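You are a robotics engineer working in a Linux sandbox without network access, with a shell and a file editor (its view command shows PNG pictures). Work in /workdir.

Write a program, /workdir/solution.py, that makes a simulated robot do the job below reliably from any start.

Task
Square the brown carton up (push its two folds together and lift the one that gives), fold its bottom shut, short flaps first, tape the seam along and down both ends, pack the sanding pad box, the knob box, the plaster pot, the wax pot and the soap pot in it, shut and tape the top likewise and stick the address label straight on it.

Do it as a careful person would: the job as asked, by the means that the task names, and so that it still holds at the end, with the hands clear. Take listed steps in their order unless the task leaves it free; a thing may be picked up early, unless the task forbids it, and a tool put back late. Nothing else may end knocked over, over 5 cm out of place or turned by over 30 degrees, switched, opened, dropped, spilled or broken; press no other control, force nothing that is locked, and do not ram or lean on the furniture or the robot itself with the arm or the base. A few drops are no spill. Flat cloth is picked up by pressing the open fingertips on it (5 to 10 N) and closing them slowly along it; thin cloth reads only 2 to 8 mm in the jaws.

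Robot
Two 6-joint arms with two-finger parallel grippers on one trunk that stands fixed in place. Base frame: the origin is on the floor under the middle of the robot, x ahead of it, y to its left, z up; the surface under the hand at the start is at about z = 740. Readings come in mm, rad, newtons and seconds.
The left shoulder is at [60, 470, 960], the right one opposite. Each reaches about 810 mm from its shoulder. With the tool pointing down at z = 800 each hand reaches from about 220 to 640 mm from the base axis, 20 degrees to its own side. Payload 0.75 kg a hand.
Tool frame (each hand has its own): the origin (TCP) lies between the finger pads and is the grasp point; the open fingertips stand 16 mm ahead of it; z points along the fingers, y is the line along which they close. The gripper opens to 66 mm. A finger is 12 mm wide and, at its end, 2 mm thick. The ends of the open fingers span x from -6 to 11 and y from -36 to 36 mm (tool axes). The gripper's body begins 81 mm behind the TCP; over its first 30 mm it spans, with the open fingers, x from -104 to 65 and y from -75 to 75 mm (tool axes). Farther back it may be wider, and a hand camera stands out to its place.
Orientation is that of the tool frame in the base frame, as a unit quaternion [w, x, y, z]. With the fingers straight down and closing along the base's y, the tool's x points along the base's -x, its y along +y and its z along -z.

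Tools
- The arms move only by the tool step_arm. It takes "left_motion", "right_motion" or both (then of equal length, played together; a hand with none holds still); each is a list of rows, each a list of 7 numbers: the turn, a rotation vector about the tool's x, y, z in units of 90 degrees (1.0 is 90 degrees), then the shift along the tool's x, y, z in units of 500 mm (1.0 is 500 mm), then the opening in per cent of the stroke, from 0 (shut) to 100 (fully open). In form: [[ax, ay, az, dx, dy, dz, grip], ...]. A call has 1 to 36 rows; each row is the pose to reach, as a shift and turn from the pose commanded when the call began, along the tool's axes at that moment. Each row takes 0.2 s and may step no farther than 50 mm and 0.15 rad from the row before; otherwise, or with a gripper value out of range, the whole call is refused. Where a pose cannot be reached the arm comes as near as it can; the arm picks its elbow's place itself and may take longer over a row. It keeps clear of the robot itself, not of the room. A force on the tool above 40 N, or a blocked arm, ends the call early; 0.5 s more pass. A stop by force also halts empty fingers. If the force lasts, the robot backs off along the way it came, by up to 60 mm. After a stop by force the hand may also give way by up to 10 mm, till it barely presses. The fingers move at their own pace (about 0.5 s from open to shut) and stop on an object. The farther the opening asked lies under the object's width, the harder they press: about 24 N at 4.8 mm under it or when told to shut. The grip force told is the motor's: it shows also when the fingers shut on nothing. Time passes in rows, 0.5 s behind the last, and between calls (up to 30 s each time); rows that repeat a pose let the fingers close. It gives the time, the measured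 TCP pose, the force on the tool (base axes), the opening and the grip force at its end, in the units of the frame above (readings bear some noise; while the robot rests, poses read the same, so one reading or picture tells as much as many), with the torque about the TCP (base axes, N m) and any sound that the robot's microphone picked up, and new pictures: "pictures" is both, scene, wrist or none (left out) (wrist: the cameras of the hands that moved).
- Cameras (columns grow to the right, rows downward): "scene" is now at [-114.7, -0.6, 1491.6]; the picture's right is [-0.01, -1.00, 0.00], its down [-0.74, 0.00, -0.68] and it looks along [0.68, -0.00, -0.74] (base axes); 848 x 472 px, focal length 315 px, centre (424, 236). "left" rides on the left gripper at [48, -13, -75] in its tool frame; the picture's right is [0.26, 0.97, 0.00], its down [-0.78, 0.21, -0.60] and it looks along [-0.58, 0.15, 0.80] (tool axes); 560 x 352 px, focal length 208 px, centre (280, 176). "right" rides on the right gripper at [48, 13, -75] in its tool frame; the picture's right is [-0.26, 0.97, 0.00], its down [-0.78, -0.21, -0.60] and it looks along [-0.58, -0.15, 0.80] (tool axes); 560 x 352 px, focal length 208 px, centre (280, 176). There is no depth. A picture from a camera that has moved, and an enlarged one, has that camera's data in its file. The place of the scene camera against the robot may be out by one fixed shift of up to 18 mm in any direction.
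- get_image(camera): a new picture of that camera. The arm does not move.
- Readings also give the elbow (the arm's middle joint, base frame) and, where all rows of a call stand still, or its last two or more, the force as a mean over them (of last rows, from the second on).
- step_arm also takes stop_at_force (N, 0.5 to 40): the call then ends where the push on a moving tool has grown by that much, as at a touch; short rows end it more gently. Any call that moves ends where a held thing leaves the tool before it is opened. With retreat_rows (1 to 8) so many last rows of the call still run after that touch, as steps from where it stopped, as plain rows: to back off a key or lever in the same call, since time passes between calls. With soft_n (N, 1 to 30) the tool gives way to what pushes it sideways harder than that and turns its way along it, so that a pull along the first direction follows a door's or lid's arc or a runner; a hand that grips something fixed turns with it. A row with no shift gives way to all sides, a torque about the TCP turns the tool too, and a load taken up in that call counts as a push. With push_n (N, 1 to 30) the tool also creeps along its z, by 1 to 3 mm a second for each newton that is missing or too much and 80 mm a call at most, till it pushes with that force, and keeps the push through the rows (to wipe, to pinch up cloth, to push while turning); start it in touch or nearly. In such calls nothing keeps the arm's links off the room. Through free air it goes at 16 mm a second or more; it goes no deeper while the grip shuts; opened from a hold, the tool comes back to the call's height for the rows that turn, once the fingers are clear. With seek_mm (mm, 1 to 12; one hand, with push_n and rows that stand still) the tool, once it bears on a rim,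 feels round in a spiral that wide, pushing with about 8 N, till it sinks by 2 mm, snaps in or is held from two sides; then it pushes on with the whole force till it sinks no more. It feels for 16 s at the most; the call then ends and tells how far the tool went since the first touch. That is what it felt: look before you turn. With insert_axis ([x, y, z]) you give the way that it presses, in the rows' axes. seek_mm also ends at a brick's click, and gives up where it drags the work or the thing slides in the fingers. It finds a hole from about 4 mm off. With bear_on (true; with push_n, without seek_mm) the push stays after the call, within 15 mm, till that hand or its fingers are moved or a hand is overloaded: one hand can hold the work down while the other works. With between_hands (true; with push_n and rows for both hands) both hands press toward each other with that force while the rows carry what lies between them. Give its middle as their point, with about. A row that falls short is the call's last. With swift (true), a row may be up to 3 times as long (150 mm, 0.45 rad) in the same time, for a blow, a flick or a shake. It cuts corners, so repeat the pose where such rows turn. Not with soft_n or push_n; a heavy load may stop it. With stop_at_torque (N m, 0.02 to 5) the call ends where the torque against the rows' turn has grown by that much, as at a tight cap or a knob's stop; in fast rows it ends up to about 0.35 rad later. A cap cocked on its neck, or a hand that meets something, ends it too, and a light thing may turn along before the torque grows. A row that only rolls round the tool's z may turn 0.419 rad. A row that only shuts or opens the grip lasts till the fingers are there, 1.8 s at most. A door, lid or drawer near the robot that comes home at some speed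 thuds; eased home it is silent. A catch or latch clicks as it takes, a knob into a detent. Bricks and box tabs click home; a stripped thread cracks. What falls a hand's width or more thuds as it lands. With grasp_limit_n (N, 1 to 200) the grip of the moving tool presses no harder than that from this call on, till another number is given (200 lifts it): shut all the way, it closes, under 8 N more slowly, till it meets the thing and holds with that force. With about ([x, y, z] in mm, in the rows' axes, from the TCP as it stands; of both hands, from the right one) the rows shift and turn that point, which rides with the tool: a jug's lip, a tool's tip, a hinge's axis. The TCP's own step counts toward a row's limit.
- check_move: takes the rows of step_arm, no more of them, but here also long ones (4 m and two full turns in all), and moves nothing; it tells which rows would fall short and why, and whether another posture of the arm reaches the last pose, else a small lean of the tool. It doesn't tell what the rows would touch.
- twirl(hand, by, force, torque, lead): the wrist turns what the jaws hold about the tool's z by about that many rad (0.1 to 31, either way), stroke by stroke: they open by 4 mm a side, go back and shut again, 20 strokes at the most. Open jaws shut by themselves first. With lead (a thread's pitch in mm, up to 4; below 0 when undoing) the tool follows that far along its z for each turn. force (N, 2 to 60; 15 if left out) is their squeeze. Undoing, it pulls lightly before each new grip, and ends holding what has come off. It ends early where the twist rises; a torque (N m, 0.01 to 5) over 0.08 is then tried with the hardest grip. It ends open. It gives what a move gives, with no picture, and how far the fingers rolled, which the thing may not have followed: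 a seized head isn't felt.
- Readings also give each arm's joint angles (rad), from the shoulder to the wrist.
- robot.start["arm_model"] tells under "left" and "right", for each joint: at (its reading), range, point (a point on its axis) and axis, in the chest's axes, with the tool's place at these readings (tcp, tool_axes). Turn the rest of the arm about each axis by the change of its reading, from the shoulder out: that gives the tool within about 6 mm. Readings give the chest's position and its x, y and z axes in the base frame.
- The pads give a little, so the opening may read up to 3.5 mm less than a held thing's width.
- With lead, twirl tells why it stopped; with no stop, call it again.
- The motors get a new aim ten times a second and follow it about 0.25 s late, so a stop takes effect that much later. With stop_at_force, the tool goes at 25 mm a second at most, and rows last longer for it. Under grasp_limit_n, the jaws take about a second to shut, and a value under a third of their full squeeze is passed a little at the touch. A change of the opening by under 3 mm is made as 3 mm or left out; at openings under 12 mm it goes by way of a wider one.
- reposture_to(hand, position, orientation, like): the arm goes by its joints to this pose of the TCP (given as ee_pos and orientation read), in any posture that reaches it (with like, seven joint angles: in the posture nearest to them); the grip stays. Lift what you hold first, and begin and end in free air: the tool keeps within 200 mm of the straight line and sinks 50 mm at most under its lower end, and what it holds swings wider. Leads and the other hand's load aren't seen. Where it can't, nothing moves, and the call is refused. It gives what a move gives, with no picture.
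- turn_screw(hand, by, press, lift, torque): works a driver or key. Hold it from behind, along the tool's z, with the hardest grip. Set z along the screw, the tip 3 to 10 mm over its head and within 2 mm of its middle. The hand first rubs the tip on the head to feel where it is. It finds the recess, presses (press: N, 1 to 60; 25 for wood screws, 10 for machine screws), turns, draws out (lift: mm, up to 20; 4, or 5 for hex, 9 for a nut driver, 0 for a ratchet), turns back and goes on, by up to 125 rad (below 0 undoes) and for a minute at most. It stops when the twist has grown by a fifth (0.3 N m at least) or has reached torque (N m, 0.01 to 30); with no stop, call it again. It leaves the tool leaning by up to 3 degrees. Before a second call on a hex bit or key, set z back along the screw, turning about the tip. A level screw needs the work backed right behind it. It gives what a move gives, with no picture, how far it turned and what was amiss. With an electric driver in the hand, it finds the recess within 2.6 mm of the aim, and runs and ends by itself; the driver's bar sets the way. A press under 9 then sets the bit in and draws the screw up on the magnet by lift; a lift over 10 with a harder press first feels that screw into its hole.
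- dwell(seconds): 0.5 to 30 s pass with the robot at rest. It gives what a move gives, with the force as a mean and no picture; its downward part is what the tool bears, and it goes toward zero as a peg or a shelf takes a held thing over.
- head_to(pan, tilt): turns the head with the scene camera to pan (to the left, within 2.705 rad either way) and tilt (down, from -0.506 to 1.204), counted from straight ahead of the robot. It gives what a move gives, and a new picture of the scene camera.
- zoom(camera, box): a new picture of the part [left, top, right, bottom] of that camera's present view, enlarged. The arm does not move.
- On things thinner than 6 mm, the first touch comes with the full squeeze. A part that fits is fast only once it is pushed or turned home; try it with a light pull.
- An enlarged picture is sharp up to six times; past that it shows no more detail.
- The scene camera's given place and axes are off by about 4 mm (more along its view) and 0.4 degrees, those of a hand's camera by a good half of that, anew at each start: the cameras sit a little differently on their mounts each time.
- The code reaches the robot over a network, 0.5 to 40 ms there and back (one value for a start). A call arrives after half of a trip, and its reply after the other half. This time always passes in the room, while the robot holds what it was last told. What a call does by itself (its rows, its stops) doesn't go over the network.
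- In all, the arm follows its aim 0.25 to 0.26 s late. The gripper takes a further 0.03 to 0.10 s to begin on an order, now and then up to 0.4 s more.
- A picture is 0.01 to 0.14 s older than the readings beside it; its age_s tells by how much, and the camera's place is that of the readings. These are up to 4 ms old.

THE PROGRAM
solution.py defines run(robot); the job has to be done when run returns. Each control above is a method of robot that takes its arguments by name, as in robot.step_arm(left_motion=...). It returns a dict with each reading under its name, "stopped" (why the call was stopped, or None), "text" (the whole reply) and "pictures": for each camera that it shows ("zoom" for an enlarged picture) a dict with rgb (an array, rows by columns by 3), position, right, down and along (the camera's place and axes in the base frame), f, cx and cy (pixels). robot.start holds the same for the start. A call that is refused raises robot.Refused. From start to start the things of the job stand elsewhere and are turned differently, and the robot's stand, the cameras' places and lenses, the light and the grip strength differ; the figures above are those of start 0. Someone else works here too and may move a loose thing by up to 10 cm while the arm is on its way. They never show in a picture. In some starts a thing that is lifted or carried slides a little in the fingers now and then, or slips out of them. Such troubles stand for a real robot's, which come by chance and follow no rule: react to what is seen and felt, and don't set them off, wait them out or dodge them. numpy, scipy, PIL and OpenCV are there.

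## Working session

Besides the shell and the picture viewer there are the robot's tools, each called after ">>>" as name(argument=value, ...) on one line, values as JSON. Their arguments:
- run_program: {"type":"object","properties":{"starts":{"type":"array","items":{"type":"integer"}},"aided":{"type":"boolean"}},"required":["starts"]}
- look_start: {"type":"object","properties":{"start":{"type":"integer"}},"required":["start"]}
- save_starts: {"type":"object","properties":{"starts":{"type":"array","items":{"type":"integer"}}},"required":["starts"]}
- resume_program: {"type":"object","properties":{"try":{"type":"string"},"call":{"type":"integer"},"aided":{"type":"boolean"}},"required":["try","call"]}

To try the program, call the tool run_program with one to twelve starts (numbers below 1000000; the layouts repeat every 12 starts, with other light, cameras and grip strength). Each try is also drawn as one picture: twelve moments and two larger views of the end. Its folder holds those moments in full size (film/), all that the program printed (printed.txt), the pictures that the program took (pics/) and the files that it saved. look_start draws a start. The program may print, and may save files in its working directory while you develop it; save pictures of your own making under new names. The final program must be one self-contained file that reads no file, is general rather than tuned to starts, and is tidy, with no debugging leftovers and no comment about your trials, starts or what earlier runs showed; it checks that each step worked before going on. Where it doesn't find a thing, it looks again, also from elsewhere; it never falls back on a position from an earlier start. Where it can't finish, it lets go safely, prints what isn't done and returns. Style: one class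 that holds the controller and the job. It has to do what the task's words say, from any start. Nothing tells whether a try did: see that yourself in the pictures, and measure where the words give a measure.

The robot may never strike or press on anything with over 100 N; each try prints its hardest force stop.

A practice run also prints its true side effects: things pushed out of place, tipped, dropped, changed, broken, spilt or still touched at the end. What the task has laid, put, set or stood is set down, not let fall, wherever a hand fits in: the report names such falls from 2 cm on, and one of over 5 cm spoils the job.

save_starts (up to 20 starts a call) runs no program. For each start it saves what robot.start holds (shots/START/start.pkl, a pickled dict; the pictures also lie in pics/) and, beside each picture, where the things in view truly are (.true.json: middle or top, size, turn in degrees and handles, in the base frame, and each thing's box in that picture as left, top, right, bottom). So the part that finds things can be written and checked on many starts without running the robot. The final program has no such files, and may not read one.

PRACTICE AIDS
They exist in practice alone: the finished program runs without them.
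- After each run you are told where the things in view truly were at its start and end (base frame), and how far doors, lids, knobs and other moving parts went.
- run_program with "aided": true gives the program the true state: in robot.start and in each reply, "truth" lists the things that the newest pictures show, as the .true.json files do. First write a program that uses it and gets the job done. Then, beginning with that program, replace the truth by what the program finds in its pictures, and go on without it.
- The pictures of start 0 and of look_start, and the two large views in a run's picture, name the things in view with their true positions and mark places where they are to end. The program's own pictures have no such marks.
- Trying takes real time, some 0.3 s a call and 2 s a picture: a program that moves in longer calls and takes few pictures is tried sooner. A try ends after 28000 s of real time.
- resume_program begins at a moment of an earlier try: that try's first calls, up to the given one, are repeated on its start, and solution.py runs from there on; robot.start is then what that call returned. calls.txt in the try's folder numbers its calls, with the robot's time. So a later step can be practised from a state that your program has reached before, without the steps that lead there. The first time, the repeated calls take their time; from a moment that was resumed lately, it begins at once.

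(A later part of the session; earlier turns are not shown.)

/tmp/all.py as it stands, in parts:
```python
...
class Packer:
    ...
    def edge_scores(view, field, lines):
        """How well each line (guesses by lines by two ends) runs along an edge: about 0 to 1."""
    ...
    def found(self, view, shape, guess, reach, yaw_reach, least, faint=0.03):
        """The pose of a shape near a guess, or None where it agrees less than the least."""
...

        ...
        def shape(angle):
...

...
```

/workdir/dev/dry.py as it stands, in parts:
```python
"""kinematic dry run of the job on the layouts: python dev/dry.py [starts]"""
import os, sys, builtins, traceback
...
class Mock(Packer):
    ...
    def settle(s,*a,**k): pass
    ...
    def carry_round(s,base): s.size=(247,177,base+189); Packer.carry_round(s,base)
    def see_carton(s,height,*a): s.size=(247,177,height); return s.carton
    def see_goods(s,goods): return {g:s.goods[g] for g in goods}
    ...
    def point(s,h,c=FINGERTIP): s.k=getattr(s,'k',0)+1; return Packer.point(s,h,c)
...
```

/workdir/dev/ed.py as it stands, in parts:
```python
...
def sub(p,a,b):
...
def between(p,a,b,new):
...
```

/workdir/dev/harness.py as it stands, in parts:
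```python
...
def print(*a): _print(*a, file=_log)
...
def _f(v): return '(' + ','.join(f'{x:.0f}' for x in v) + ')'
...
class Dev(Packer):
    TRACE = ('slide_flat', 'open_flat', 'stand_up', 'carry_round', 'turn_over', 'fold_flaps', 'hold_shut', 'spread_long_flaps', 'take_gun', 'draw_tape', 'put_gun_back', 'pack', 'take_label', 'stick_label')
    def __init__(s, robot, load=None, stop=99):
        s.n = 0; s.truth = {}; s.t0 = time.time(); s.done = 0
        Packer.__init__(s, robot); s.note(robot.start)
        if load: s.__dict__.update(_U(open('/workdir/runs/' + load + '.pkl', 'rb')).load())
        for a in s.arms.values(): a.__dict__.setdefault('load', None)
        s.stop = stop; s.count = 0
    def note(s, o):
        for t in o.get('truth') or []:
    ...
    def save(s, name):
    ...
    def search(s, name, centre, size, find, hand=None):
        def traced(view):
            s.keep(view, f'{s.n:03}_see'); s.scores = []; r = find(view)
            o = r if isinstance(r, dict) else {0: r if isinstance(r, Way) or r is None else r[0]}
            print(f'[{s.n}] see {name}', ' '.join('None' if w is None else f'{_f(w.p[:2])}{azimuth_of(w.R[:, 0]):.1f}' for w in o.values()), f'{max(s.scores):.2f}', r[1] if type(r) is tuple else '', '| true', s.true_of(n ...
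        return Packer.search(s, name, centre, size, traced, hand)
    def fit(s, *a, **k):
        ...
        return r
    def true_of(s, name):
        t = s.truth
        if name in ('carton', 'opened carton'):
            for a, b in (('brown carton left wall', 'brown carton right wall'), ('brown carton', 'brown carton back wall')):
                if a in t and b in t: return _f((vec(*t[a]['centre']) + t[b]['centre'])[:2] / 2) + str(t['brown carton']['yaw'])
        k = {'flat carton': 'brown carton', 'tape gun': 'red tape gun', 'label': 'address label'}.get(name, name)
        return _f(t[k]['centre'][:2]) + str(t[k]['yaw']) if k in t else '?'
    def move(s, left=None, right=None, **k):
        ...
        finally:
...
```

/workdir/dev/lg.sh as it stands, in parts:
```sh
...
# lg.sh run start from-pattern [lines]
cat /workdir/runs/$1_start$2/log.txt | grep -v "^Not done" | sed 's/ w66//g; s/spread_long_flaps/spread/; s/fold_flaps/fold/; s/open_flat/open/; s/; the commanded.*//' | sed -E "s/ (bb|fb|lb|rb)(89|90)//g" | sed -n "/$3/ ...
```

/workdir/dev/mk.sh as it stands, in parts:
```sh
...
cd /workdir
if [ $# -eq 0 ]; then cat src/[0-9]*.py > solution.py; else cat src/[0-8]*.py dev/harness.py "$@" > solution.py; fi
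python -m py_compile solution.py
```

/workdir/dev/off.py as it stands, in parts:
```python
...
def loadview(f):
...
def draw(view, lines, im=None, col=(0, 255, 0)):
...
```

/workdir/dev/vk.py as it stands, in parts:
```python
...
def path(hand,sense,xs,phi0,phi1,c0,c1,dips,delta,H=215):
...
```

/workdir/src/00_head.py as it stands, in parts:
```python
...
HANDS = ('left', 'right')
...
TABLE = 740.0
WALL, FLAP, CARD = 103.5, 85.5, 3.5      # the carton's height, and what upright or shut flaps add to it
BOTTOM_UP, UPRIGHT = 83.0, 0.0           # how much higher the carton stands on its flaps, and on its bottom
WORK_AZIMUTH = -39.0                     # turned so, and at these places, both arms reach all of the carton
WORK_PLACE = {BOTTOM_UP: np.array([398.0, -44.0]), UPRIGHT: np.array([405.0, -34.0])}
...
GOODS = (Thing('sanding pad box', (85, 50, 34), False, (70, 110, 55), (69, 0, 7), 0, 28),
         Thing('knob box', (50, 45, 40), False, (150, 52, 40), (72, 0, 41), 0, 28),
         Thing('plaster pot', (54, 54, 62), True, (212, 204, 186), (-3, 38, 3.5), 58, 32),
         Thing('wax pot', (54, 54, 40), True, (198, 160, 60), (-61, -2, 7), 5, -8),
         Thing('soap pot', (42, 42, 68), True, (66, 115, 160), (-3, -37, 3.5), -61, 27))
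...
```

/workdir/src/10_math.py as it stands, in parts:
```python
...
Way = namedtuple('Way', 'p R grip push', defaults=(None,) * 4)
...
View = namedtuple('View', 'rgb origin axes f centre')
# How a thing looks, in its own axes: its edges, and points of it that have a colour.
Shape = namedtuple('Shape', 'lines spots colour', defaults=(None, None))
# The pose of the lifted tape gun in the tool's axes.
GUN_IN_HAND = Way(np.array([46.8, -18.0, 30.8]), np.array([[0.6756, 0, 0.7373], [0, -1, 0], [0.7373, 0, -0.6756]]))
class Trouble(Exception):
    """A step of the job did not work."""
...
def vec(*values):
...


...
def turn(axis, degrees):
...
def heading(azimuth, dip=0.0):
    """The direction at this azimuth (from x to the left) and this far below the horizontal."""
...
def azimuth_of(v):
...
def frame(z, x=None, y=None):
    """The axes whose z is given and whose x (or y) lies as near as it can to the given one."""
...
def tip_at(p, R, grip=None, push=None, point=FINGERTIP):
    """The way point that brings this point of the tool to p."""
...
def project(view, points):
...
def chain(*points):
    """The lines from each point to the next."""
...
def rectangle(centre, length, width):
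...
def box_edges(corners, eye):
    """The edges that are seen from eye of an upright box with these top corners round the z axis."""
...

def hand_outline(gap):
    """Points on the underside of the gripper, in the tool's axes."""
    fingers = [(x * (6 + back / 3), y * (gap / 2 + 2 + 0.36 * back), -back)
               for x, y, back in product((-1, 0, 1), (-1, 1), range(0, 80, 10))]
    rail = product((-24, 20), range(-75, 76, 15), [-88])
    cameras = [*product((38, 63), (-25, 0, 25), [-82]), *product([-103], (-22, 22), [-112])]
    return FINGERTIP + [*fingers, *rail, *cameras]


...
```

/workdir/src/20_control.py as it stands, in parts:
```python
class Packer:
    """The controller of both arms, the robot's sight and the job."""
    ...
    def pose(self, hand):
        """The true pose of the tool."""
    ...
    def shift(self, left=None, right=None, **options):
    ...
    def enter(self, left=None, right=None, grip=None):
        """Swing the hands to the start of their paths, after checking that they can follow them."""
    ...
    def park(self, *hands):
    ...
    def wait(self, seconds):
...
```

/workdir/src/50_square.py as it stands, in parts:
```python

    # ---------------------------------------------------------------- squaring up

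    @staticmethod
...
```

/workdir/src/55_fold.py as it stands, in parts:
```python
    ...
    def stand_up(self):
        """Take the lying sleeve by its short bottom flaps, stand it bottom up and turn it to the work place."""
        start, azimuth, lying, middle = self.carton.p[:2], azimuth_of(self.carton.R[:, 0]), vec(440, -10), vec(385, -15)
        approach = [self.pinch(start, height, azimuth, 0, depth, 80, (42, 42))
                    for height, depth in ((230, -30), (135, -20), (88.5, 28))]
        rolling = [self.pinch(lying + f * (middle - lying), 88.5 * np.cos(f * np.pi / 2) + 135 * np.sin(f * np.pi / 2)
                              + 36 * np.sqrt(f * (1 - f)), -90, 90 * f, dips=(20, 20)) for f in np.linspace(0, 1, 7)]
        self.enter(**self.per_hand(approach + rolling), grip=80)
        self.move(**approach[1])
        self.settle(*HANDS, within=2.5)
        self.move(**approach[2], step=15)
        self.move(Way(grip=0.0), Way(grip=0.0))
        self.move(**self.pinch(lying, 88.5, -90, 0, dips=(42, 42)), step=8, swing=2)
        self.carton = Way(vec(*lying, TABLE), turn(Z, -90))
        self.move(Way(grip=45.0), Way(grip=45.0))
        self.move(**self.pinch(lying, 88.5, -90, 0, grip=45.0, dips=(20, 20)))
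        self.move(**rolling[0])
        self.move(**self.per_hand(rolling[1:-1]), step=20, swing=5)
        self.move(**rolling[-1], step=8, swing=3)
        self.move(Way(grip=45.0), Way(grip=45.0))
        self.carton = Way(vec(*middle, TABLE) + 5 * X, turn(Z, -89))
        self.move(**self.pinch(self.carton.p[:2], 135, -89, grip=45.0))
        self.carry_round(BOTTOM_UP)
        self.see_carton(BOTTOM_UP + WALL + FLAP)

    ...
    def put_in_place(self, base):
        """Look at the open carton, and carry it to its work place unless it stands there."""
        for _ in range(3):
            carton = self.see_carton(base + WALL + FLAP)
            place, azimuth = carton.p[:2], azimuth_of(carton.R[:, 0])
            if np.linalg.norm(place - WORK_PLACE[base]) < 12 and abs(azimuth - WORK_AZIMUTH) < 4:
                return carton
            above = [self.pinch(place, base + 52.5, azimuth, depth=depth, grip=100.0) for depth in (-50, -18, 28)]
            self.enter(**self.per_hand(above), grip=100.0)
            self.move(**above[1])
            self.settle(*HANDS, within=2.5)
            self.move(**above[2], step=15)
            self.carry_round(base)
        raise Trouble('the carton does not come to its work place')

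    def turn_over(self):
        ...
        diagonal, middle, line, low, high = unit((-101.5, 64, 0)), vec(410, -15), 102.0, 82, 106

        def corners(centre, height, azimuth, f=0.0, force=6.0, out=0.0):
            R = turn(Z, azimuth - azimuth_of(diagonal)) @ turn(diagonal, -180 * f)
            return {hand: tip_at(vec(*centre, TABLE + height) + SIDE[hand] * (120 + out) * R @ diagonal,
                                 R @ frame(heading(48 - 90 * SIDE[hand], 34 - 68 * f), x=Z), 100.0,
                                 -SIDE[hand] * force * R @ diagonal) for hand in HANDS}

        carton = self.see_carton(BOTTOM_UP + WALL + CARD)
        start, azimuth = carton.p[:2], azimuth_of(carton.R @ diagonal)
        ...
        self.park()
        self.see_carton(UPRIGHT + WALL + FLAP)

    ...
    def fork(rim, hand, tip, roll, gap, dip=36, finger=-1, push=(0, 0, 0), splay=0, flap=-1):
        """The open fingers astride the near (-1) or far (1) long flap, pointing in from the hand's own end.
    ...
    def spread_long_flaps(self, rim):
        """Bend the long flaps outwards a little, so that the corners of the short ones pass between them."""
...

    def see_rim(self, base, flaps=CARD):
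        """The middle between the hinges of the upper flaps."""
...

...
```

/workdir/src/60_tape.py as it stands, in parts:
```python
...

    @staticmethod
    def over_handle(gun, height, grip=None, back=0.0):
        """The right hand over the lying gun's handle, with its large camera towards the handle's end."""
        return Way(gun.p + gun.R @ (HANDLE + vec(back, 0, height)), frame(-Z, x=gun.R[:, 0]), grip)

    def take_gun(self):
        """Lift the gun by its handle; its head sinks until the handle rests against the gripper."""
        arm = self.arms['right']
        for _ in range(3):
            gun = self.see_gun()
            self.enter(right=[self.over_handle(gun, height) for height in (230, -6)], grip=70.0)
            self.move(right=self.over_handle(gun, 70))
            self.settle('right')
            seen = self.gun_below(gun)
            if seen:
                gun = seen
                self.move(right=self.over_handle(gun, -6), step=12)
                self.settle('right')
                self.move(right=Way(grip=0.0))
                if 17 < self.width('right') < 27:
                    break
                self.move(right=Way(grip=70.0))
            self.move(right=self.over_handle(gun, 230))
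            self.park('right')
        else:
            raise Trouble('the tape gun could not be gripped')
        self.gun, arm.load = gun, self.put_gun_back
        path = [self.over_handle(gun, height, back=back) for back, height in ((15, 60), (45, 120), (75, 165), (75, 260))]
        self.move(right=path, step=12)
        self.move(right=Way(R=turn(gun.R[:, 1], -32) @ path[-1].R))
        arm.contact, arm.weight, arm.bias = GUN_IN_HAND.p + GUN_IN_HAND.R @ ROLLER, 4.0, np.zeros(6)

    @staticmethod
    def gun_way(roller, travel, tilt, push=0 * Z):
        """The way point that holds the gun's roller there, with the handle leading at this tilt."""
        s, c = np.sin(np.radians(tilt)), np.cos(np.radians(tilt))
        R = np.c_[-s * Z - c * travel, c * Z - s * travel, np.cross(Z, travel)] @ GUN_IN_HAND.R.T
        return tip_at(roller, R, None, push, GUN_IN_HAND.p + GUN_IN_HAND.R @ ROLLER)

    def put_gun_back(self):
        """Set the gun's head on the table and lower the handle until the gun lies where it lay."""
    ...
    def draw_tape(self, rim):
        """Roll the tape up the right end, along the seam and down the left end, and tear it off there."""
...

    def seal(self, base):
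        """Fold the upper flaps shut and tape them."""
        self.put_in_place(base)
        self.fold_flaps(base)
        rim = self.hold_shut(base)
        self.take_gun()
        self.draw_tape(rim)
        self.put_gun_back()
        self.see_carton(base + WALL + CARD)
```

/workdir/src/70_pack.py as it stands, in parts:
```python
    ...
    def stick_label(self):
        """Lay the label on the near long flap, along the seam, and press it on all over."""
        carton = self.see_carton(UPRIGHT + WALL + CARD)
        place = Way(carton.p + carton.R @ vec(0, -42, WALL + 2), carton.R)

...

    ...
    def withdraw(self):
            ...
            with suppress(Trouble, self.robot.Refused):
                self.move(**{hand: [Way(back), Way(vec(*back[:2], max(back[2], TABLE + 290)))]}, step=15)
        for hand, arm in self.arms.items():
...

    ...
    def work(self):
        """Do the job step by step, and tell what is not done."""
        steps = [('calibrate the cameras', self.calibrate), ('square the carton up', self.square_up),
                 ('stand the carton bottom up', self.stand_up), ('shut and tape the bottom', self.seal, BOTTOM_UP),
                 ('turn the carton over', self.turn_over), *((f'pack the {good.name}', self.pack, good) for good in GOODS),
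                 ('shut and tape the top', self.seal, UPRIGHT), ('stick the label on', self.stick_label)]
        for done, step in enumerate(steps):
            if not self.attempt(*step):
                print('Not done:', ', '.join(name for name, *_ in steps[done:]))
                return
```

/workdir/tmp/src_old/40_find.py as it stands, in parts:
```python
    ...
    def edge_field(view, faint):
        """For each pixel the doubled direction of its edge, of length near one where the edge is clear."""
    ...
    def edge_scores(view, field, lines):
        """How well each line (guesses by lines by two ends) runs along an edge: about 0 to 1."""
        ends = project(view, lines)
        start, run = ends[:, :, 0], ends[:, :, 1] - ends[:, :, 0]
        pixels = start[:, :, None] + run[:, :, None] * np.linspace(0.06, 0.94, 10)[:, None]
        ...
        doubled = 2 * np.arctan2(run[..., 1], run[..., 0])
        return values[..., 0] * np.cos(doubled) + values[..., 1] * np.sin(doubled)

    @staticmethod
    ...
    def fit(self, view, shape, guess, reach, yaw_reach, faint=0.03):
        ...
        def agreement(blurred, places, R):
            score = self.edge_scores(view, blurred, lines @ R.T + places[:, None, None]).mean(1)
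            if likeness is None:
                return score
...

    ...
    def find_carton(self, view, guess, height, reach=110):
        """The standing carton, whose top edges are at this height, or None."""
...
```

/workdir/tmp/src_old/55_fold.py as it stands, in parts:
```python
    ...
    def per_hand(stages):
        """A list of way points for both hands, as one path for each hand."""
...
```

View /workdir/tmp/m.png

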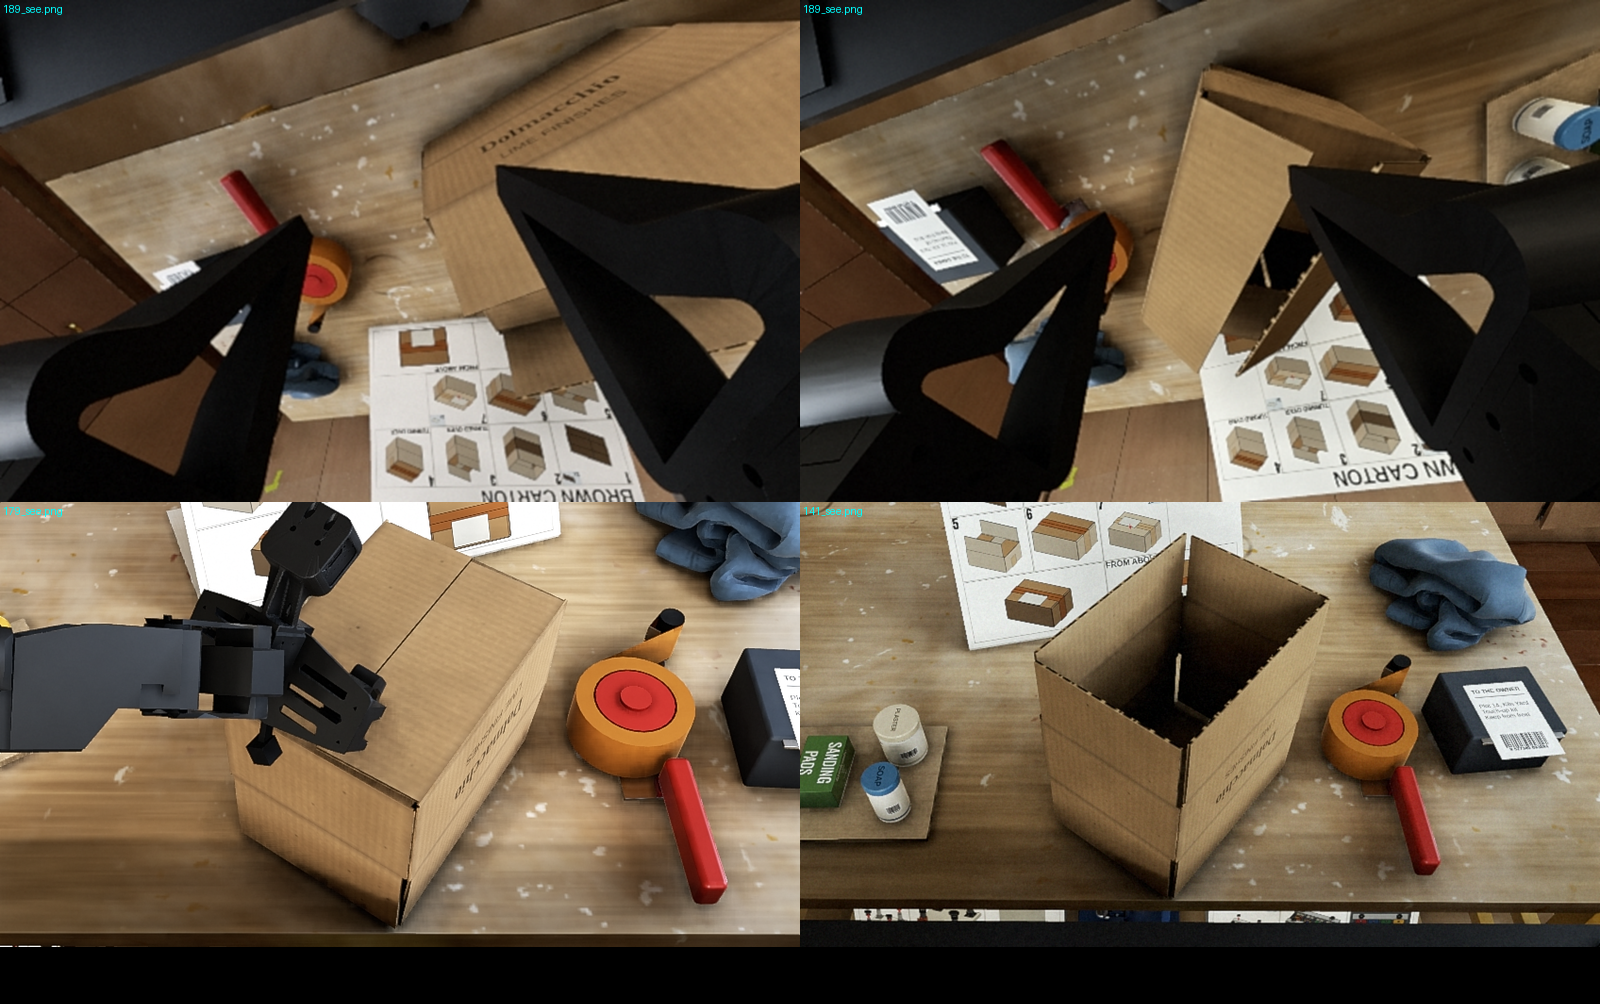

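```bash
cd /workdir && cat > dev/cs.py <<'EOF'
# dataset of carton views: (file, view, base, state, true pose)
from off import *
def dataset(pattern='runs/06[1-9]_start*', more=()):
    out=[]
    for d in sorted(glob.glob(pattern))+list(more):
        if not os.path.exists(d+'/log.txt'): continue
        for m in re.finditer(r'\[(\d+)\] see carton', open(d+'/log.txt').read()):
            f=f'{d}/{int(m[1]):03}_see'
            v,t=loadview(f)
            if v.origin[0]>0 or 'brown carton' not in t: continue
            c=t['brown carton']; base=83. if c['centre'][2]>850 else 0.
            if abs(c['tilt']-90)>2: continue
            yaw=c['yaw']; R=turn(Z,yaw); p=vec(*c['centre'][:2],TABLE)+(1 if base else -1)*86.75*R[:,1]
            e='bottom' if base else 'top'
            a={s:t.get(f'brown carton {s} {e} flap',{}).get('now') for s in ('front','back','left','right')}
            if not base: a['front'],a['back']=a['back'],a['front']
            L=[x for x in (a['front'],a['back']) if x is not None]
            if not L: continue
            state='open' if max(L)<5 else 'shut' if min(L)>85 else 'half'
            px=project(v,[p+(base+100)*Z])[0]
            if not (150<px[0]<700 and 60<px[1]<400): continue
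            out.append((f,v,base,state,Way(p,R),a))
    return out
if __name__=='__main__':
    D=dataset()
    from collections import Counter; print(Counter((d[2],d[3]) for d in D))
    print([d[0][5:-4] for d in D if d[3]=='half'])
EOF
python dev/cs.py
```

```text
Counter({(83.0, 'open'): 38, (83.0, 'half'): 26, (0.0, 'open'): 23, (83.0, 'shut'): 7, (0.0, 'half'): 5, (0.0, 'shut'): 5})
['063_start7/502', '065_start7/501', '066_start7/490', '067_start12/168', '067_start12/178', '067_start13/167', '067_start13/177', '067_start13/185', '067_start14/163', '067_start14/173', '067_start14/180', '067_start14/187', '067_start15/168', '067_start15/178', '067_start16/182', '067_start16/192', '067_start17/169', '067_start17/179', '067_start18/171', '067_start18/181', '067_start19/168', '067_start19/178', '067_start20/170', '067_start20/180', '067_start21/168', '067_start22/172', '067_start22/182', '067_start22/191', '067_start23/169', '067_start23/509', '067_start23/519']
```

```bash
cd /workdir && cat > dev/cs2.py <<'EOF'
from cs import *
import time
D=dataset()
def lines_for(view,pose,base,state,var):
    h=base+WALL+(FLAP if state=='open' else CARD)
    eye=(view.origin-pose.p)@pose.R; C=rectangle(h*Z,247,177); L=[]
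    for a,b in chain(*C):
        vis=(eye-a)[:2]@(a+b)[:2]>0
        if vis or state!='half': L.append((a,b))
        if vis:
            L+=[(a,a-a*Z),(b,b-b*Z)]
            if 'b' in var: L.append((a-a*Z,b-b*Z))
            if 'h' in var:
                for z in (83,83+WALL) if base else (WALL,):
                    if z<h-10: L.append((a-a*Z+z*Z,b-b*Z+z*Z))
    if 'u' in var:
        K={}
        for a,b in L: K[tuple(sorted([tuple(a),tuple(b)]))]=(a,b)
        L=list(K.values())
    return np.array(L)
def field(view,faint,sig):
    image = cv2.GaussianBlur(np.log(view.rgb.astype(np.float32) + 30), (0, 0), sig)
    gx, gy = (cv2.Sobel(image, cv2.CV_32F, *order) / 8 for order in ((1, 0), (0, 1)))
    xx, yy, xy = (gx * gx).mean(-1), (gy * gy).mean(-1), (gx * gy).mean(-1)
    return np.stack([yy - xx, -2 * xy], -1) / (xx + yy + faint ** 2)[..., None]
def evaluate(var,faint,sig):
    res={}
    for f,v,base,state,T,a in D[::2]:
        L=lines_for(v,T,base,state,var); F=field(v,faint,sig); pixel=np.linalg.norm(T.p-v.origin)/v.f
        B=cv2.GaussianBlur(F,(0,0),max(1.5/pixel,.8)); g=np.arange(-60,61,3.); pl=np.array(list(product(g,g,[0]))); ys=np.arange(-15,16,1.5)
        S=np.array([P.edge_scores(v,B,L@(turn(Z,y)@T.R).T+(T.p+pl)[:,None,None]).mean(1) for y in ys])
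        near=(np.linalg.norm(pl,axis=1)<11)[None]&(abs(ys)<3.1)[:,None]; far=(np.linalg.norm(pl,axis=1)>18)[None]|(abs(ys)>5)[:,None]
        res.setdefault(state,[]).append((S[near].max(),S[far].max()))
    print(var,faint,sig,' | '.join(f"{k} true {np.min(np.array(r)[:,0]):.2f}/{np.median(np.array(r)[:,0]):.2f} false {np.median(np.array(r)[:,1]):.2f}/{np.max(np.array(r)[:,1]):.2f} ratio {np.min(np.array(r)[:,0]/np.array(r)[:,1]):.2f}/{np.median(np.array(r)[:,0]/np.array(r)[:,1]):.2f}" for k,r in sorted(res.items())),flush=True)
if __name__=='__main__':
  for var,faint,sig in eval(sys.argv[1]): evaluate(var,faint,sig)
EOF
(python dev/cs2.py "[('',.03,1),('',.012,1),('',.006,1.5),('u',.012,1)]" > tmp/a.txt & python dev/cs2.py "[('b',.012,1),('bh',.012,1),('bu',.012,1),('bhu',.006,1.5)]" > tmp/b.txt; wait); cat tmp/a.txt tmp/b.txt
```

```text
 0.03 1 half true 0.31/0.36 false 0.32/0.43 ratio 0.89/1.13 | open true 0.37/0.45 false 0.27/0.36 ratio 1.22/1.50 | shut true 0.29/0.39 false 0.26/0.32 ratio 1.20/1.39
 0.012 1 half true 0.42/0.46 false 0.42/0.52 ratio 0.91/1.10 | open true 0.43/0.50 false 0.33/0.40 ratio 1.13/1.47 | shut true 0.37/0.50 false 0.33/0.41 ratio 1.26/1.30
 0.006 1.5 half true 0.48/0.56 false 0.49/0.57 ratio 0.99/1.15 | open true 0.52/0.62 false 0.40/0.50 ratio 1.10/1.54 | shut true 0.46/0.58 false 0.40/0.47 ratio 1.27/1.38
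u 0.012 1 half true 0.38/0.45 false 0.40/0.52 ratio 0.99/1.13 | open true 0.39/0.49 false 0.31/0.36 ratio 1.13/1.60 | shut true 0.36/0.49 false 0.31/0.38 ratio 1.28/1.34
b 0.012 1 half true 0.42/0.50 false 0.43/0.53 ratio 0.91/1.09 | open true 0.47/0.52 false 0.39/0.47 ratio 1.10/1.31 | shut true 0.42/0.51 false 0.35/0.46 ratio 1.10/1.29
bh 0.012 1 half true 0.44/0.49 false 0.41/0.48 ratio 1.00/1.21 | open true 0.45/0.50 false 0.34/0.41 ratio 1.20/1.50 | shut true 0.42/0.49 false 0.37/0.42 ratio 1.15/1.23
bu 0.012 1 half true 0.38/0.48 false 0.43/0.53 ratio 0.95/1.06 | open true 0.45/0.51 false 0.37/0.45 ratio 1.16/1.37 | shut true 0.42/0.49 false 0.36/0.42 ratio 1.15/1.34
bhu 0.006 1.5 half true 0.51/0.57 false 0.48/0.57 ratio 1.04/1.19 | open true 0.54/0.59 false 0.42/0.48 ratio 1.16/1.39 | shut true 0.48/0.57 false 0.43/0.50 ratio 1.11/1.26
```

```bash
cd /workdir && cat > dev/cs3.py <<'EOF'
from cs2 import *
def flap(side,h,angle,hinge):
    # side: azimuth of outward normal
    n=heading(side); t=np.cross(Z,n); off,half=(85,122) if side%180 else (120,82)
    c,s=np.cos(np.radians(angle)),np.sin(np.radians(angle)); d=c*Z-s*n; o=s*Z+c*n
    a=off*n+(h-1)*Z+3.5*o
    pts=[a-half*t,a-half*t+85*d,a+half*t+85*d,a+half*t]
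    return chain(*pts,*([pts[0]] if hinge else []))
def evaluate(var,faint,sig,w=1.5,blur=1.5):
    res={}; AN=np.arange(0,91,6)
    for f,v,base,state,T,a in D[::2]:
        h=base+WALL; eye=(v.origin-T.p)@T.R; L=[]
        for p,q in chain(*rectangle(h*Z,247,177)):
            if (eye-p)[:2]@(p+q)[:2]>0:
                L+=[(p,p-p*Z),(q,q-q*Z),(p,q)]
                if 'b' in var: L.append((p-p*Z,q-q*Z))
        L=np.array(L); G=[np.array([flap(side,h,x,'h' in var) for x in (AN if state=='half' else [0] if state=='open' else [90])]) for side in (-90,90)]
        if 's' in var and state=='open': G+=[np.array([flap(side,h,0,'h' in var)]) for side in (0,180)]
        F=field(v,faint,sig); pixel=np.linalg.norm(T.p-v.origin)/v.f
        B=cv2.GaussianBlur(F,(0,0),max(blur/pixel,.8)); g=np.arange(-60,61,4.); pl=np.array(list(product(g,g,[0]))); ys=np.arange(-16,17,2)
        def sc(L,y): return P.edge_scores(v,B,L.reshape(-1,2,3)@(turn(Z,y)@T.R).T+(T.p+pl)[:,None,None]).reshape(len(pl),*L.shape[:-2]).mean(-1)
        S=np.array([(w*sc(L,y)+sum(sc(g,y).max(-1) for g in G))/(w+len(G)) for y in ys])
        near=(np.linalg.norm(pl,axis=1)<11)[None]&(abs(ys)<3.1)[:,None]; far=(np.linalg.norm(pl,axis=1)>18)[None]|(abs(ys)>5)[:,None]
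        res.setdefault(state,[]).append((S[near].max(),S[far].max()))
    print(var,faint,sig,w,blur,' | '.join(f"{k} true {np.min(np.array(r)[:,0]):.2f}/{np.median(np.array(r)[:,0]):.2f} false {np.median(np.array(r)[:,1]):.2f}/{np.max(np.array(r)[:,1]):.2f} ratio {np.min(np.array(r)[:,0]/np.array(r)[:,1]):.2f}/{np.median(np.array(r)[:,0]/np.array(r)[:,1]):.2f}" for k,r in sorted(res.items())),flush=True)
if __name__=='__main__':
  for a in eval(sys.argv[1]): evaluate(*a)
EOF
(python dev/cs3.py "[('',.02,1),('s',.008,1.5),('s',.008,1.5,3),('sb',.008,1.5,3)]" > tmp/a.txt & python dev/cs3.py "[('sh',.008,1.5),('s',.005,2.2,2,1),('s',.015,1.5,2,1)]" > tmp/b.txt; wait); cat tmp/a.txt tmp/b.txt
cat > /tmp/v.py <<'EOF'
import sys; sys.path.insert(0,'/workdir/dev')
from cs3 import *
ims=[]
for k in ('067_start13/185','067_start14/187','067_start22/191','067_start19/141'):
    f,v,base,state,T,a=[d for d in D if k in d[0]][0]; h=base+WALL
    F=field(v,.008,1.5); ang=np.arctan2(F[...,1],F[...,0]); hsv=np.dstack([(ang+np.pi)/2/np.pi*180,np.full(ang.shape,255),np.linalg.norm(F,axis=-1)*255]).astype(np.uint8)
    L=[l for side,x in ((-90,a['front']),(90,a['back'])) for l in flap(side,h,x or 0,True)]+box_edges(rectangle(h*Z,247,177),(v.origin-T.p)@T.R)
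    ims.append(np.hstack([draw(v,np.array(L)@T.R.T+T.p),cv2.cvtColor(hsv,cv2.COLOR_HSV2RGB)]))
Image.fromarray(np.vstack(ims[1:])).save('tmp/m.png')
EOF
python /tmp/v.py
```

```text
 0.02 1 1.5 1.5 half true 0.33/0.38 false 0.28/0.43 ratio 1.07/1.39 | open true 0.38/0.45 false 0.30/0.39 ratio 1.05/1.57 | shut true 0.36/0.36 false 0.31/0.38 ratio 1.00/1.22
s 0.008 1.5 1.5 1.5 half true 0.42/0.48 false 0.34/0.54 ratio 1.11/1.41 | open true 0.50/0.55 false 0.32/0.47 ratio 1.11/1.76 | shut true 0.47/0.47 false 0.39/0.48 ratio 1.01/1.21
s 0.008 1.5 3 1.5 half true 0.40/0.50 false 0.36/0.55 ratio 1.13/1.30 | open true 0.49/0.55 false 0.33/0.47 ratio 1.08/1.70 | shut true 0.46/0.53 false 0.39/0.47 ratio 1.15/1.35
sb 0.008 1.5 3 1.5 half true 0.41/0.51 false 0.38/0.57 ratio 1.08/1.28 | open true 0.52/0.56 false 0.37/0.49 ratio 1.12/1.59 | shut true 0.50/0.53 false 0.39/0.47 ratio 1.15/1.35
sh 0.008 1.5 1.5 1.5 half true 0.39/0.47 false 0.33/0.51 ratio 1.21/1.40 | open true 0.49/0.54 false 0.30/0.44 ratio 1.11/1.72 | shut true 0.46/0.51 false 0.35/0.43 ratio 1.24/1.45
s 0.005 2.2 2 1 half true 0.50/0.58 false 0.42/0.60 ratio 1.16/1.38 | open true 0.56/0.63 false 0.37/0.54 ratio 1.07/1.70 | shut true 0.54/0.56 false 0.43/0.52 ratio 1.08/1.30
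s 0.015 1.5 2 1 half true 0.39/0.47 false 0.33/0.52 ratio 1.15/1.39 | open true 0.45/0.51 false 0.29/0.45 ratio 1.12/1.78 | shut true 0.44/0.47 false 0.37/0.42 ratio 1.10/1.31
```

View /workdir/tmp/m.png

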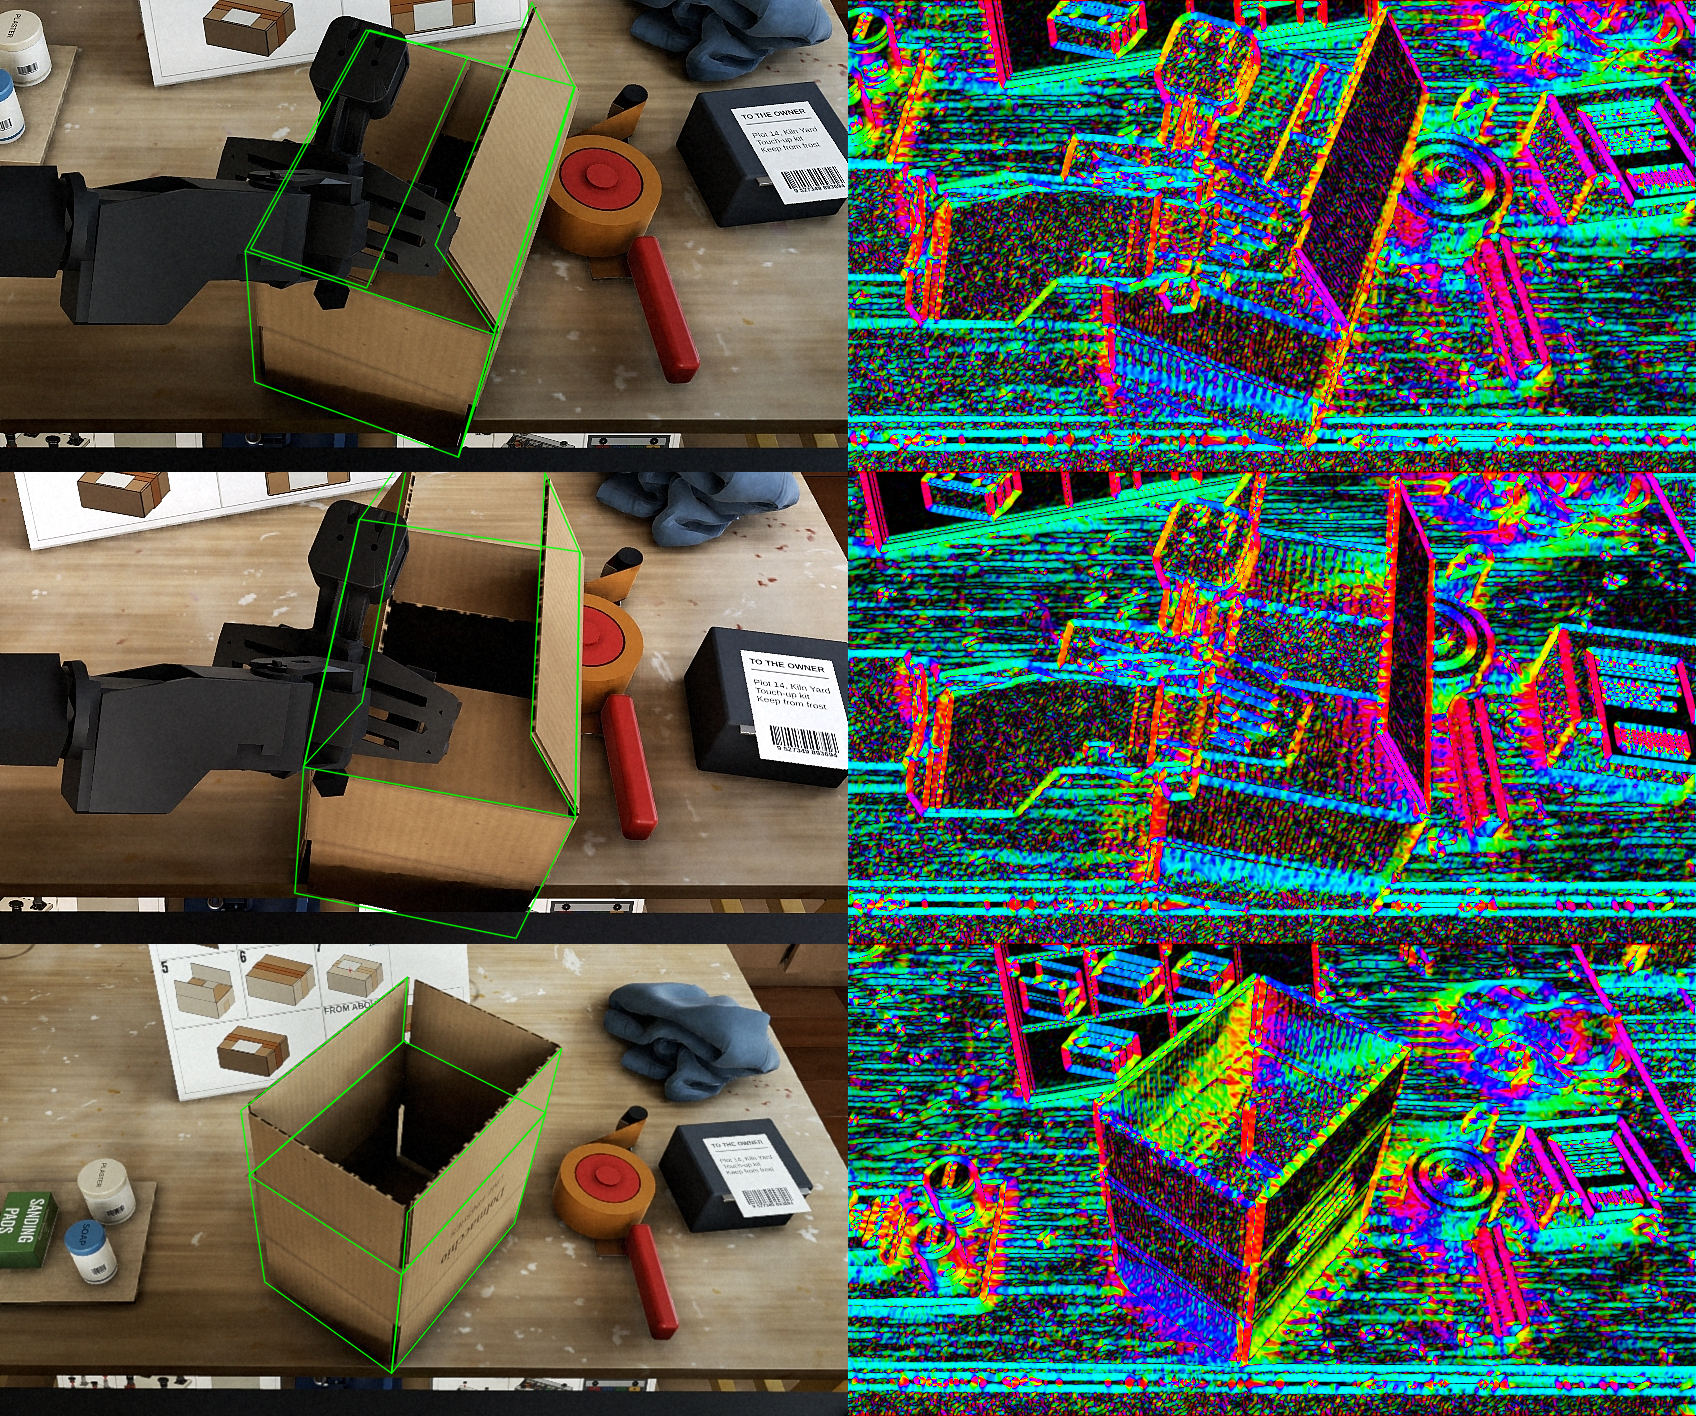

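```bash
cd /workdir && cat > /tmp/p2.py <<'EOF'
import sys; sys.path.insert(0,'/workdir/dev')
from ed import *
sub('src/00_head.py', """# How a thing looks, in its own axes: its edges, and points of it that have a colour.
Shape = namedtuple('Shape', 'lines spots colour', defaults=(None, None))
""", """# How a thing looks, in its own axes: its edges, points of it that have a colour, and the edges that each flap may have.
Shape = namedtuple('Shape', 'lines spots colour flaps', defaults=(None, None, ()))
""")
sub('src/00_head.py', """WORK_AZIMUTH =""", """TILTS = np.arange(0, 91, 5)
OPEN, AJAR, SHUT = ([0], [0]), (TILTS, [87]), ([90], [])   # the angles that the long and the short flaps may have
WORK_AZIMUTH =""")
sub('src/10_math.py', """def hand_outline(gap):""", '''def flap_edges(side, height, angles):
    """The edges, at each angle, of the flap that is hinged at this height on the carton's side at this azimuth."""
    out, half = (85, 122) if side % 180 else (120, 82)
    along, edges = half * heading(side + 90), []
    for angle in angles:
        hinge = out * heading(side) + (height - 1) * Z + CARD * heading(side, -angle)
        end = hinge + 85 * heading(side, -90 - angle)
        edges.append(chain(hinge - along, end - along, end + along, hinge + along, hinge - along))
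    return np.array(edges)


def hand_outline(gap):''')
sub('src/40_find.py', '''        """How well each line (guesses by lines by two ends) runs along an edge: about 0 to 1."""
        ends = project(view, lines)
''', '''        """How well each group of lines runs along edges: about 0 to 1."""
        ends = project(view, lines.reshape(len(lines), -1, 2, 3))
''')
sub('src/40_find.py', '''        return values[..., 0] * np.cos(doubled) + values[..., 1] * np.sin(doubled)
''', '''        return (values[..., 0] * np.cos(doubled) + values[..., 1] * np.sin(doubled)).reshape(lines.shape[:-2]).mean(-1)
''')
sub('src/40_find.py', '''            score = self.edge_scores(view, blurred, lines @ R.T + places[:, None, None]).mean(1)
''', '''            score = np.mean([self.edge_scores(view, blurred, part @ R.T + places[:, None, None, None]).max(1)
                             for part in (lines[None], *shape.flaps)], 0)
''')
between('src/40_find.py', "    def see_carton", "    @staticmethod\n    def shape_of", '''    def find_carton(self, view, base, state, reach):
        """The standing carton with its upper flaps in this state, or None."""
        top, eye = base + WALL, (view.origin - self.carton.p) @ self.carton.R
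        walls = [line for a, b in chain(*rectangle(top * Z, 247, 177)) if (eye - a)[:2] @ (a + b)[:2] > 0
                 for line in chain(a - top * Z, a, b, b - top * Z)]
        flaps = [flap_edges(side + opposite, top, angles) for side, angles in zip((90, 0), state) if len(angles)
                 for opposite in (0, 180)]
        return self.found(view, Shape(walls, flaps=flaps), self.carton, reach, reach / 4, 0.3, 0.012)

    def see_carton(self, base, state, hand='right', reach=110):
        size = (290 + reach, 290 + reach, base + WALL + FLAP)
        self.carton = self.search('carton', self.carton.p + size[2] / 2 * Z, size,
                                  lambda view: self.find_carton(view, base, state, reach), hand)
        return self.carton

    def flap_angles(self, view, base):
        """How far the near, far, left and right flaps are folded in."""
        field = cv2.GaussianBlur(self.edge_field(view, 0.012), (0, 0), 1.5)
        flaps = [flap_edges(side, base + WALL, TILTS) for side in (-90, 90, 180, 0)]
        return TILTS[self.edge_scores(view, field, np.array(flaps) @ self.carton.R.T + self.carton.p).argmax(1)]

''')
sub('src/50_square.py', "    # ---------------------------------------------------------------- squaring up\n", "    # ---------------------------------------------------------------- squaring up\n")
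f='src/55_fold.py'
sub(f, "self.see_carton(BOTTOM_UP + WALL + FLAP)", "self.see_carton(BOTTOM_UP, OPEN)")
sub(f, "self.see_carton(base + WALL + FLAP)", "self.see_carton(base, OPEN)")
sub(f, "self.see_carton(BOTTOM_UP + WALL + CARD)", "self.see_carton(BOTTOM_UP, SHUT)")
sub(f, "self.see_carton(UPRIGHT + WALL + FLAP)", "self.see_carton(UPRIGHT, OPEN)")
s=open(f).read(); i=s.index("    def see_rim")
open(f,'w').write(s[:i]+'''    @staticmethod
    def rim_of(carton, base):
        """The middle between the hinges of the upper flaps."""
        return Way(carton.p + (base + WALL - 0.5) * Z, carton.R)

    def fold_short_flaps(self, base):
        """Fold the short flaps in, and bend the near long one over them so far that it keeps them down."""
        rim = self.rim_of(self.put_in_place(base), base)
        # The empty carton is held in place by a firm press; in the full one the short flaps must clear the goods.
        down, press = ((38, 47, -3), 14) if base else ((34, 47, 0), 8)

        def both(*arguments, **options):
            return {hand: self.fork(rim, hand, *arguments, **options) for hand in HANDS}

        def short(angle, radius, roll, force=0.0):
            c, s = np.cos(np.radians(angle)), np.sin(np.radians(angle))
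            return both((radius * s - 7 * c, 47, radius * c + 9 * s - 4), roll, 66, push=(force * c, 0, -force * s),
                        splay=np.interp(angle, [-15, 60], [8, 0]))

        shorts = [short(-8, 135, 5), short(-12, 62, 10), short(0, 62, 10), short(30, 58, 12, 3), short(60, 50, 18, 4),
                  short(85, 42, 25, 6), both(down, 30, 66, push=(0, 0, -press))]
        near_long = [self.fork(rim, 'right', down, roll, gap, push=(0, 0, -press))
                     for roll, gap in ((30, 66), (50, 66), (65, 66), (80, 66), (92, 66), (92, 50))]
        leave = [both(tip, roll, 66) for tip, roll in (((32, 52, 10), 25), ((-25, 56, 42), 20), ((-35, 60, 125), 10))]
        self.spread_long_flaps(rim)
        self.move(**self.per_hand(shorts[:2]))
        self.settle(*HANDS, within=2.5)
        self.move(**self.per_hand(shorts[2:]), step=10)
        self.move(right=near_long, swing=4, ramp=True)
        self.wait(4)
        self.move(right=near_long[::-1], swing=5, ramp=True)
        self.move(**self.per_hand(leave[:2]), step=10)
        self.move(**leave[2], step=20)
        self.shift(vec(-30, 70, 20), vec(-30, -70, 20))
        self.park()
        self.see_carton(base, AJAR)

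    def shut_long_flaps(self, base):
        """Push the long flaps in from both sides, until the left hand holds them down astride the seam."""
        rim, lag = self.rim_of(self.see_carton(base, AJAR), base), 0.0

        def both(far, near, force=0.0, radius=65, roll=-18):
            (c, cn), (s, sn) = np.cos(np.radians([far, near])), np.sin(np.radians([far, near]))
            return dict(left=self.fork(rim, 'left', (62, radius * s - 4 * c + lag, radius * c + 6 * s), roll, 66, 42, 1,
                                       (0, force * c, -force * s), flap=1),
                        right=tip_at(rim.p + rim.R @ vec(-28, radius * sn - 5 * cn - 85, radius * cn + 5 * sn),
                                     rim.R @ frame(heading(120, 45), x=-Z), 0.0, force * rim.R @ vec(0, cn, -sn)))

        def astride(up, gap, force):
            return self.fork(rim, 'left', (62, 85 + lag, up), 0, gap, 42, 0, (0, 0, -force))

        above = {hand: Way(way.p + 70 * Z, way.R, way.grip) for hand, way in both(-18, 0).items()}
        self.enter(**self.per_hand([above, both(-18, 0), both(60, 65)]))
        self.move(**above)
        self.move(**both(-18, 0), step=20)
        self.settle(*HANDS, within=2.5)
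        self.move(**both(0, 25), step=8)
        for far, near, force in ((15, 38, 2), (30, 48, 3), (45, 57, 4), (58, 64, 5), (64, 66, 5)):
            self.move(**both(far, near, force), step=5)
            outer_tip = (self.point('left', vec(2, 33, 16)) - rim.p) @ rim.R
            lag = np.clip(lag + 0.7 * (outer_tip[1] - 85 + 65 * np.sin(np.radians(far)) - 2), 0, 35)
        lag = 0.0
        self.move(astride(30, 66, 7), both(0, 68, 4)['right'], step=5, swing=4)
        self.move(astride(3, 52, 12), both(0, 86, 2)['right'], step=6, ramp=True)
        self.move(right=Way(self.arms['right'].way.p + rim.R @ vec(15, -50, 70), push=0 * Z), step=15)
        self.shift(right=vec(-20, -100, 50))
        self.park('right')
        rim = self.rim_of(self.see_carton(base, SHUT, None, 45), base)
        along, aside, up = (self.point('left') - rim.p) @ rim.R
        if abs(along + 58) > 20 or abs(aside) > 16 or not -3 < up < 13:
            raise Trouble('the long flaps are not shut')
        return Way(rim.p + 2.5 * Z, rim.R)
''')
f='src/60_tape.py'
s=open(f).read(); i=s.index("    def seal")
open(f,'w').write(s[:i]+'''    def seal(self, base):
        """Shut the long flaps and tape them."""
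        rim = self.shut_long_flaps(base)
        self.take_gun()
        self.draw_tape(rim)
        self.put_gun_back()
        self.see_carton(base, SHUT)
''')
f='src/70_pack.py'
s=open(f).read().replace("self.see_carton(UPRIGHT + WALL + CARD)","self.see_carton(UPRIGHT, SHUT)").replace("TABLE + 290","TABLE + 350"); open(f,'w').write(s)
between(f,"        steps = [('calibrate","        for done, step","""        steps = [('calibrate the cameras', self.calibrate),
                 ('square the carton up', self.square_up),
                 ('stand the carton bottom up', self.stand_up),
                 ('fold the short bottom flaps', self.fold_short_flaps, BOTTOM_UP),
                 ('shut and tape the bottom', self.seal, BOTTOM_UP),
                 ('turn the carton over', self.turn_over),
                 *((f'pack the {good.name}', self.pack, good) for good in GOODS),
                 ('fold the short top flaps', self.fold_short_flaps, UPRIGHT),
                 ('shut and tape the top', self.seal, UPRIGHT),
                 ('stick the label on', self.stick_label)]
""")
s=open('dev/harness.py').read().replace("'fold_flaps', 'hold_shut'","'fold_short_flaps', 'shut_long_flaps'")
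s=s.replace("""s.true_of(name)); return r""","""s.true_of(name), s.flap_note(view, r) if name == 'carton' and r else ''); return r""")
s=s.replace("    def true_of(s, name):","""    def find_carton(s, view, base, state, reach):
        s.last = base, state; return Packer.find_carton(s, view, base, state, reach)
    def flap_note(s, view, r):
        old, s.carton = s.carton, r
        try: return s.flap_angles(view, s.last[0]) if s.last[1] is AJAR else ''
        finally: s.carton = old
    def true_of(s, name):""")
s=s.replace("""        k = {'flat carton'""","""            if 'brown carton' in t and name == 'carton':
                c = t['brown carton']; return _f(vec(*c['centre'][:2]) + (1 if c['centre'][2] > 850 else -1) * 86.75 * turn(Z, c['yaw'])[:2, 1]) + str(c['yaw'])
        k = {'flat carton'""")
open('dev/harness.py','w').write(s)
sub('dev/dry.py',"def see_carton(s,height,*a): s.size=(247,177,height); return s.carton","def see_carton(s,base,state,*a): s.size=(247,177,base+WALL+(CARD if state is SHUT else FLAP)); return s.carton")
sub('dev/lg.sh',"s/fold_flaps/fold/;","s/fold_short_flaps/fold/; s/shut_long_flaps/shut/;")
EOF
python /tmp/p2.py && cat > /tmp/t.py <<'EOF'
import sys; sys.path.insert(0,'/workdir/dev')
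from cs import *
import time
D=dataset(); rng=np.random.default_rng(0); k=int(sys.argv[1])
P.found=lambda view,shape,guess,reach,yr,least,faint: P.fit(view,shape,guess,reach,yr,faint)
for f,v,base,state,T,a in D[k::4]:
    P.carton=Way(T.p+vec(*rng.uniform(-40,40,2),0),T.R@turn(Z,rng.uniform(-10,10))); t=time.time()
    w,s=P.find_carton(v,base,dict(open=OPEN,half=AJAR,shut=SHUT)[state],110); P.carton=w
    e=(w.p-T.p)[:2]; y=azimuth_of(T.R.T@w.R[:,0])
    print(f[5:-4],state,e.round(),round(y,1),f'{s:.2f} {time.time()-t:.1f}s',*((P.flap_angles(v,base),[x and round(x) for x in a.values()]) if state=='half' else ()),'BAD'*bool(np.linalg.norm(e)>11 or abs(y)>3))
EOF
(python /tmp/t.py 0 > tmp/a.txt & python /tmp/t.py 1 > tmp/b.txt; wait); cat tmp/a.txt tmp/b.txt | sort -k2,2 | cut -c1-110
```

```text
Traceback (most recent call last):
  File "/tmp/p2.py", line 3, in <module>
    sub('src/00_head.py', """# How a thing looks, in its own axes: its edges, and points of it that have a colour.
    ~~~^^^^^^^^^^^^^^^^^^^^^^^^^^^^^^^^^^^^^^^^^^^^^^^^^^^^^^^^^^^^^^^^^^^^^^^^^^^^^^^^^^^^^^^^^^^^^^^^^^^^^^^^^^^
  File "/workdir/dev/ed.py", line 3, in sub
    s=open(p).read(); assert s.count(a)==1,(p,a,s.count(a)); open(p,'w').write(s.replace(a,b))
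                             ^^^^^^^^^^^^^
AssertionError: ('src/00_head.py', "# How a thing looks, in its own axes: its edges, and points of it that have a colour.\nShape = namedtuple('Shape', 'lines spots colour', defaults=(None, None))\n", 0)
python3.13: can't open file '/tmp/t.py': [Errno 2] No such file or directory
python3.13: can't open file '/tmp/t.py': [Errno 2] No such file or directory
```

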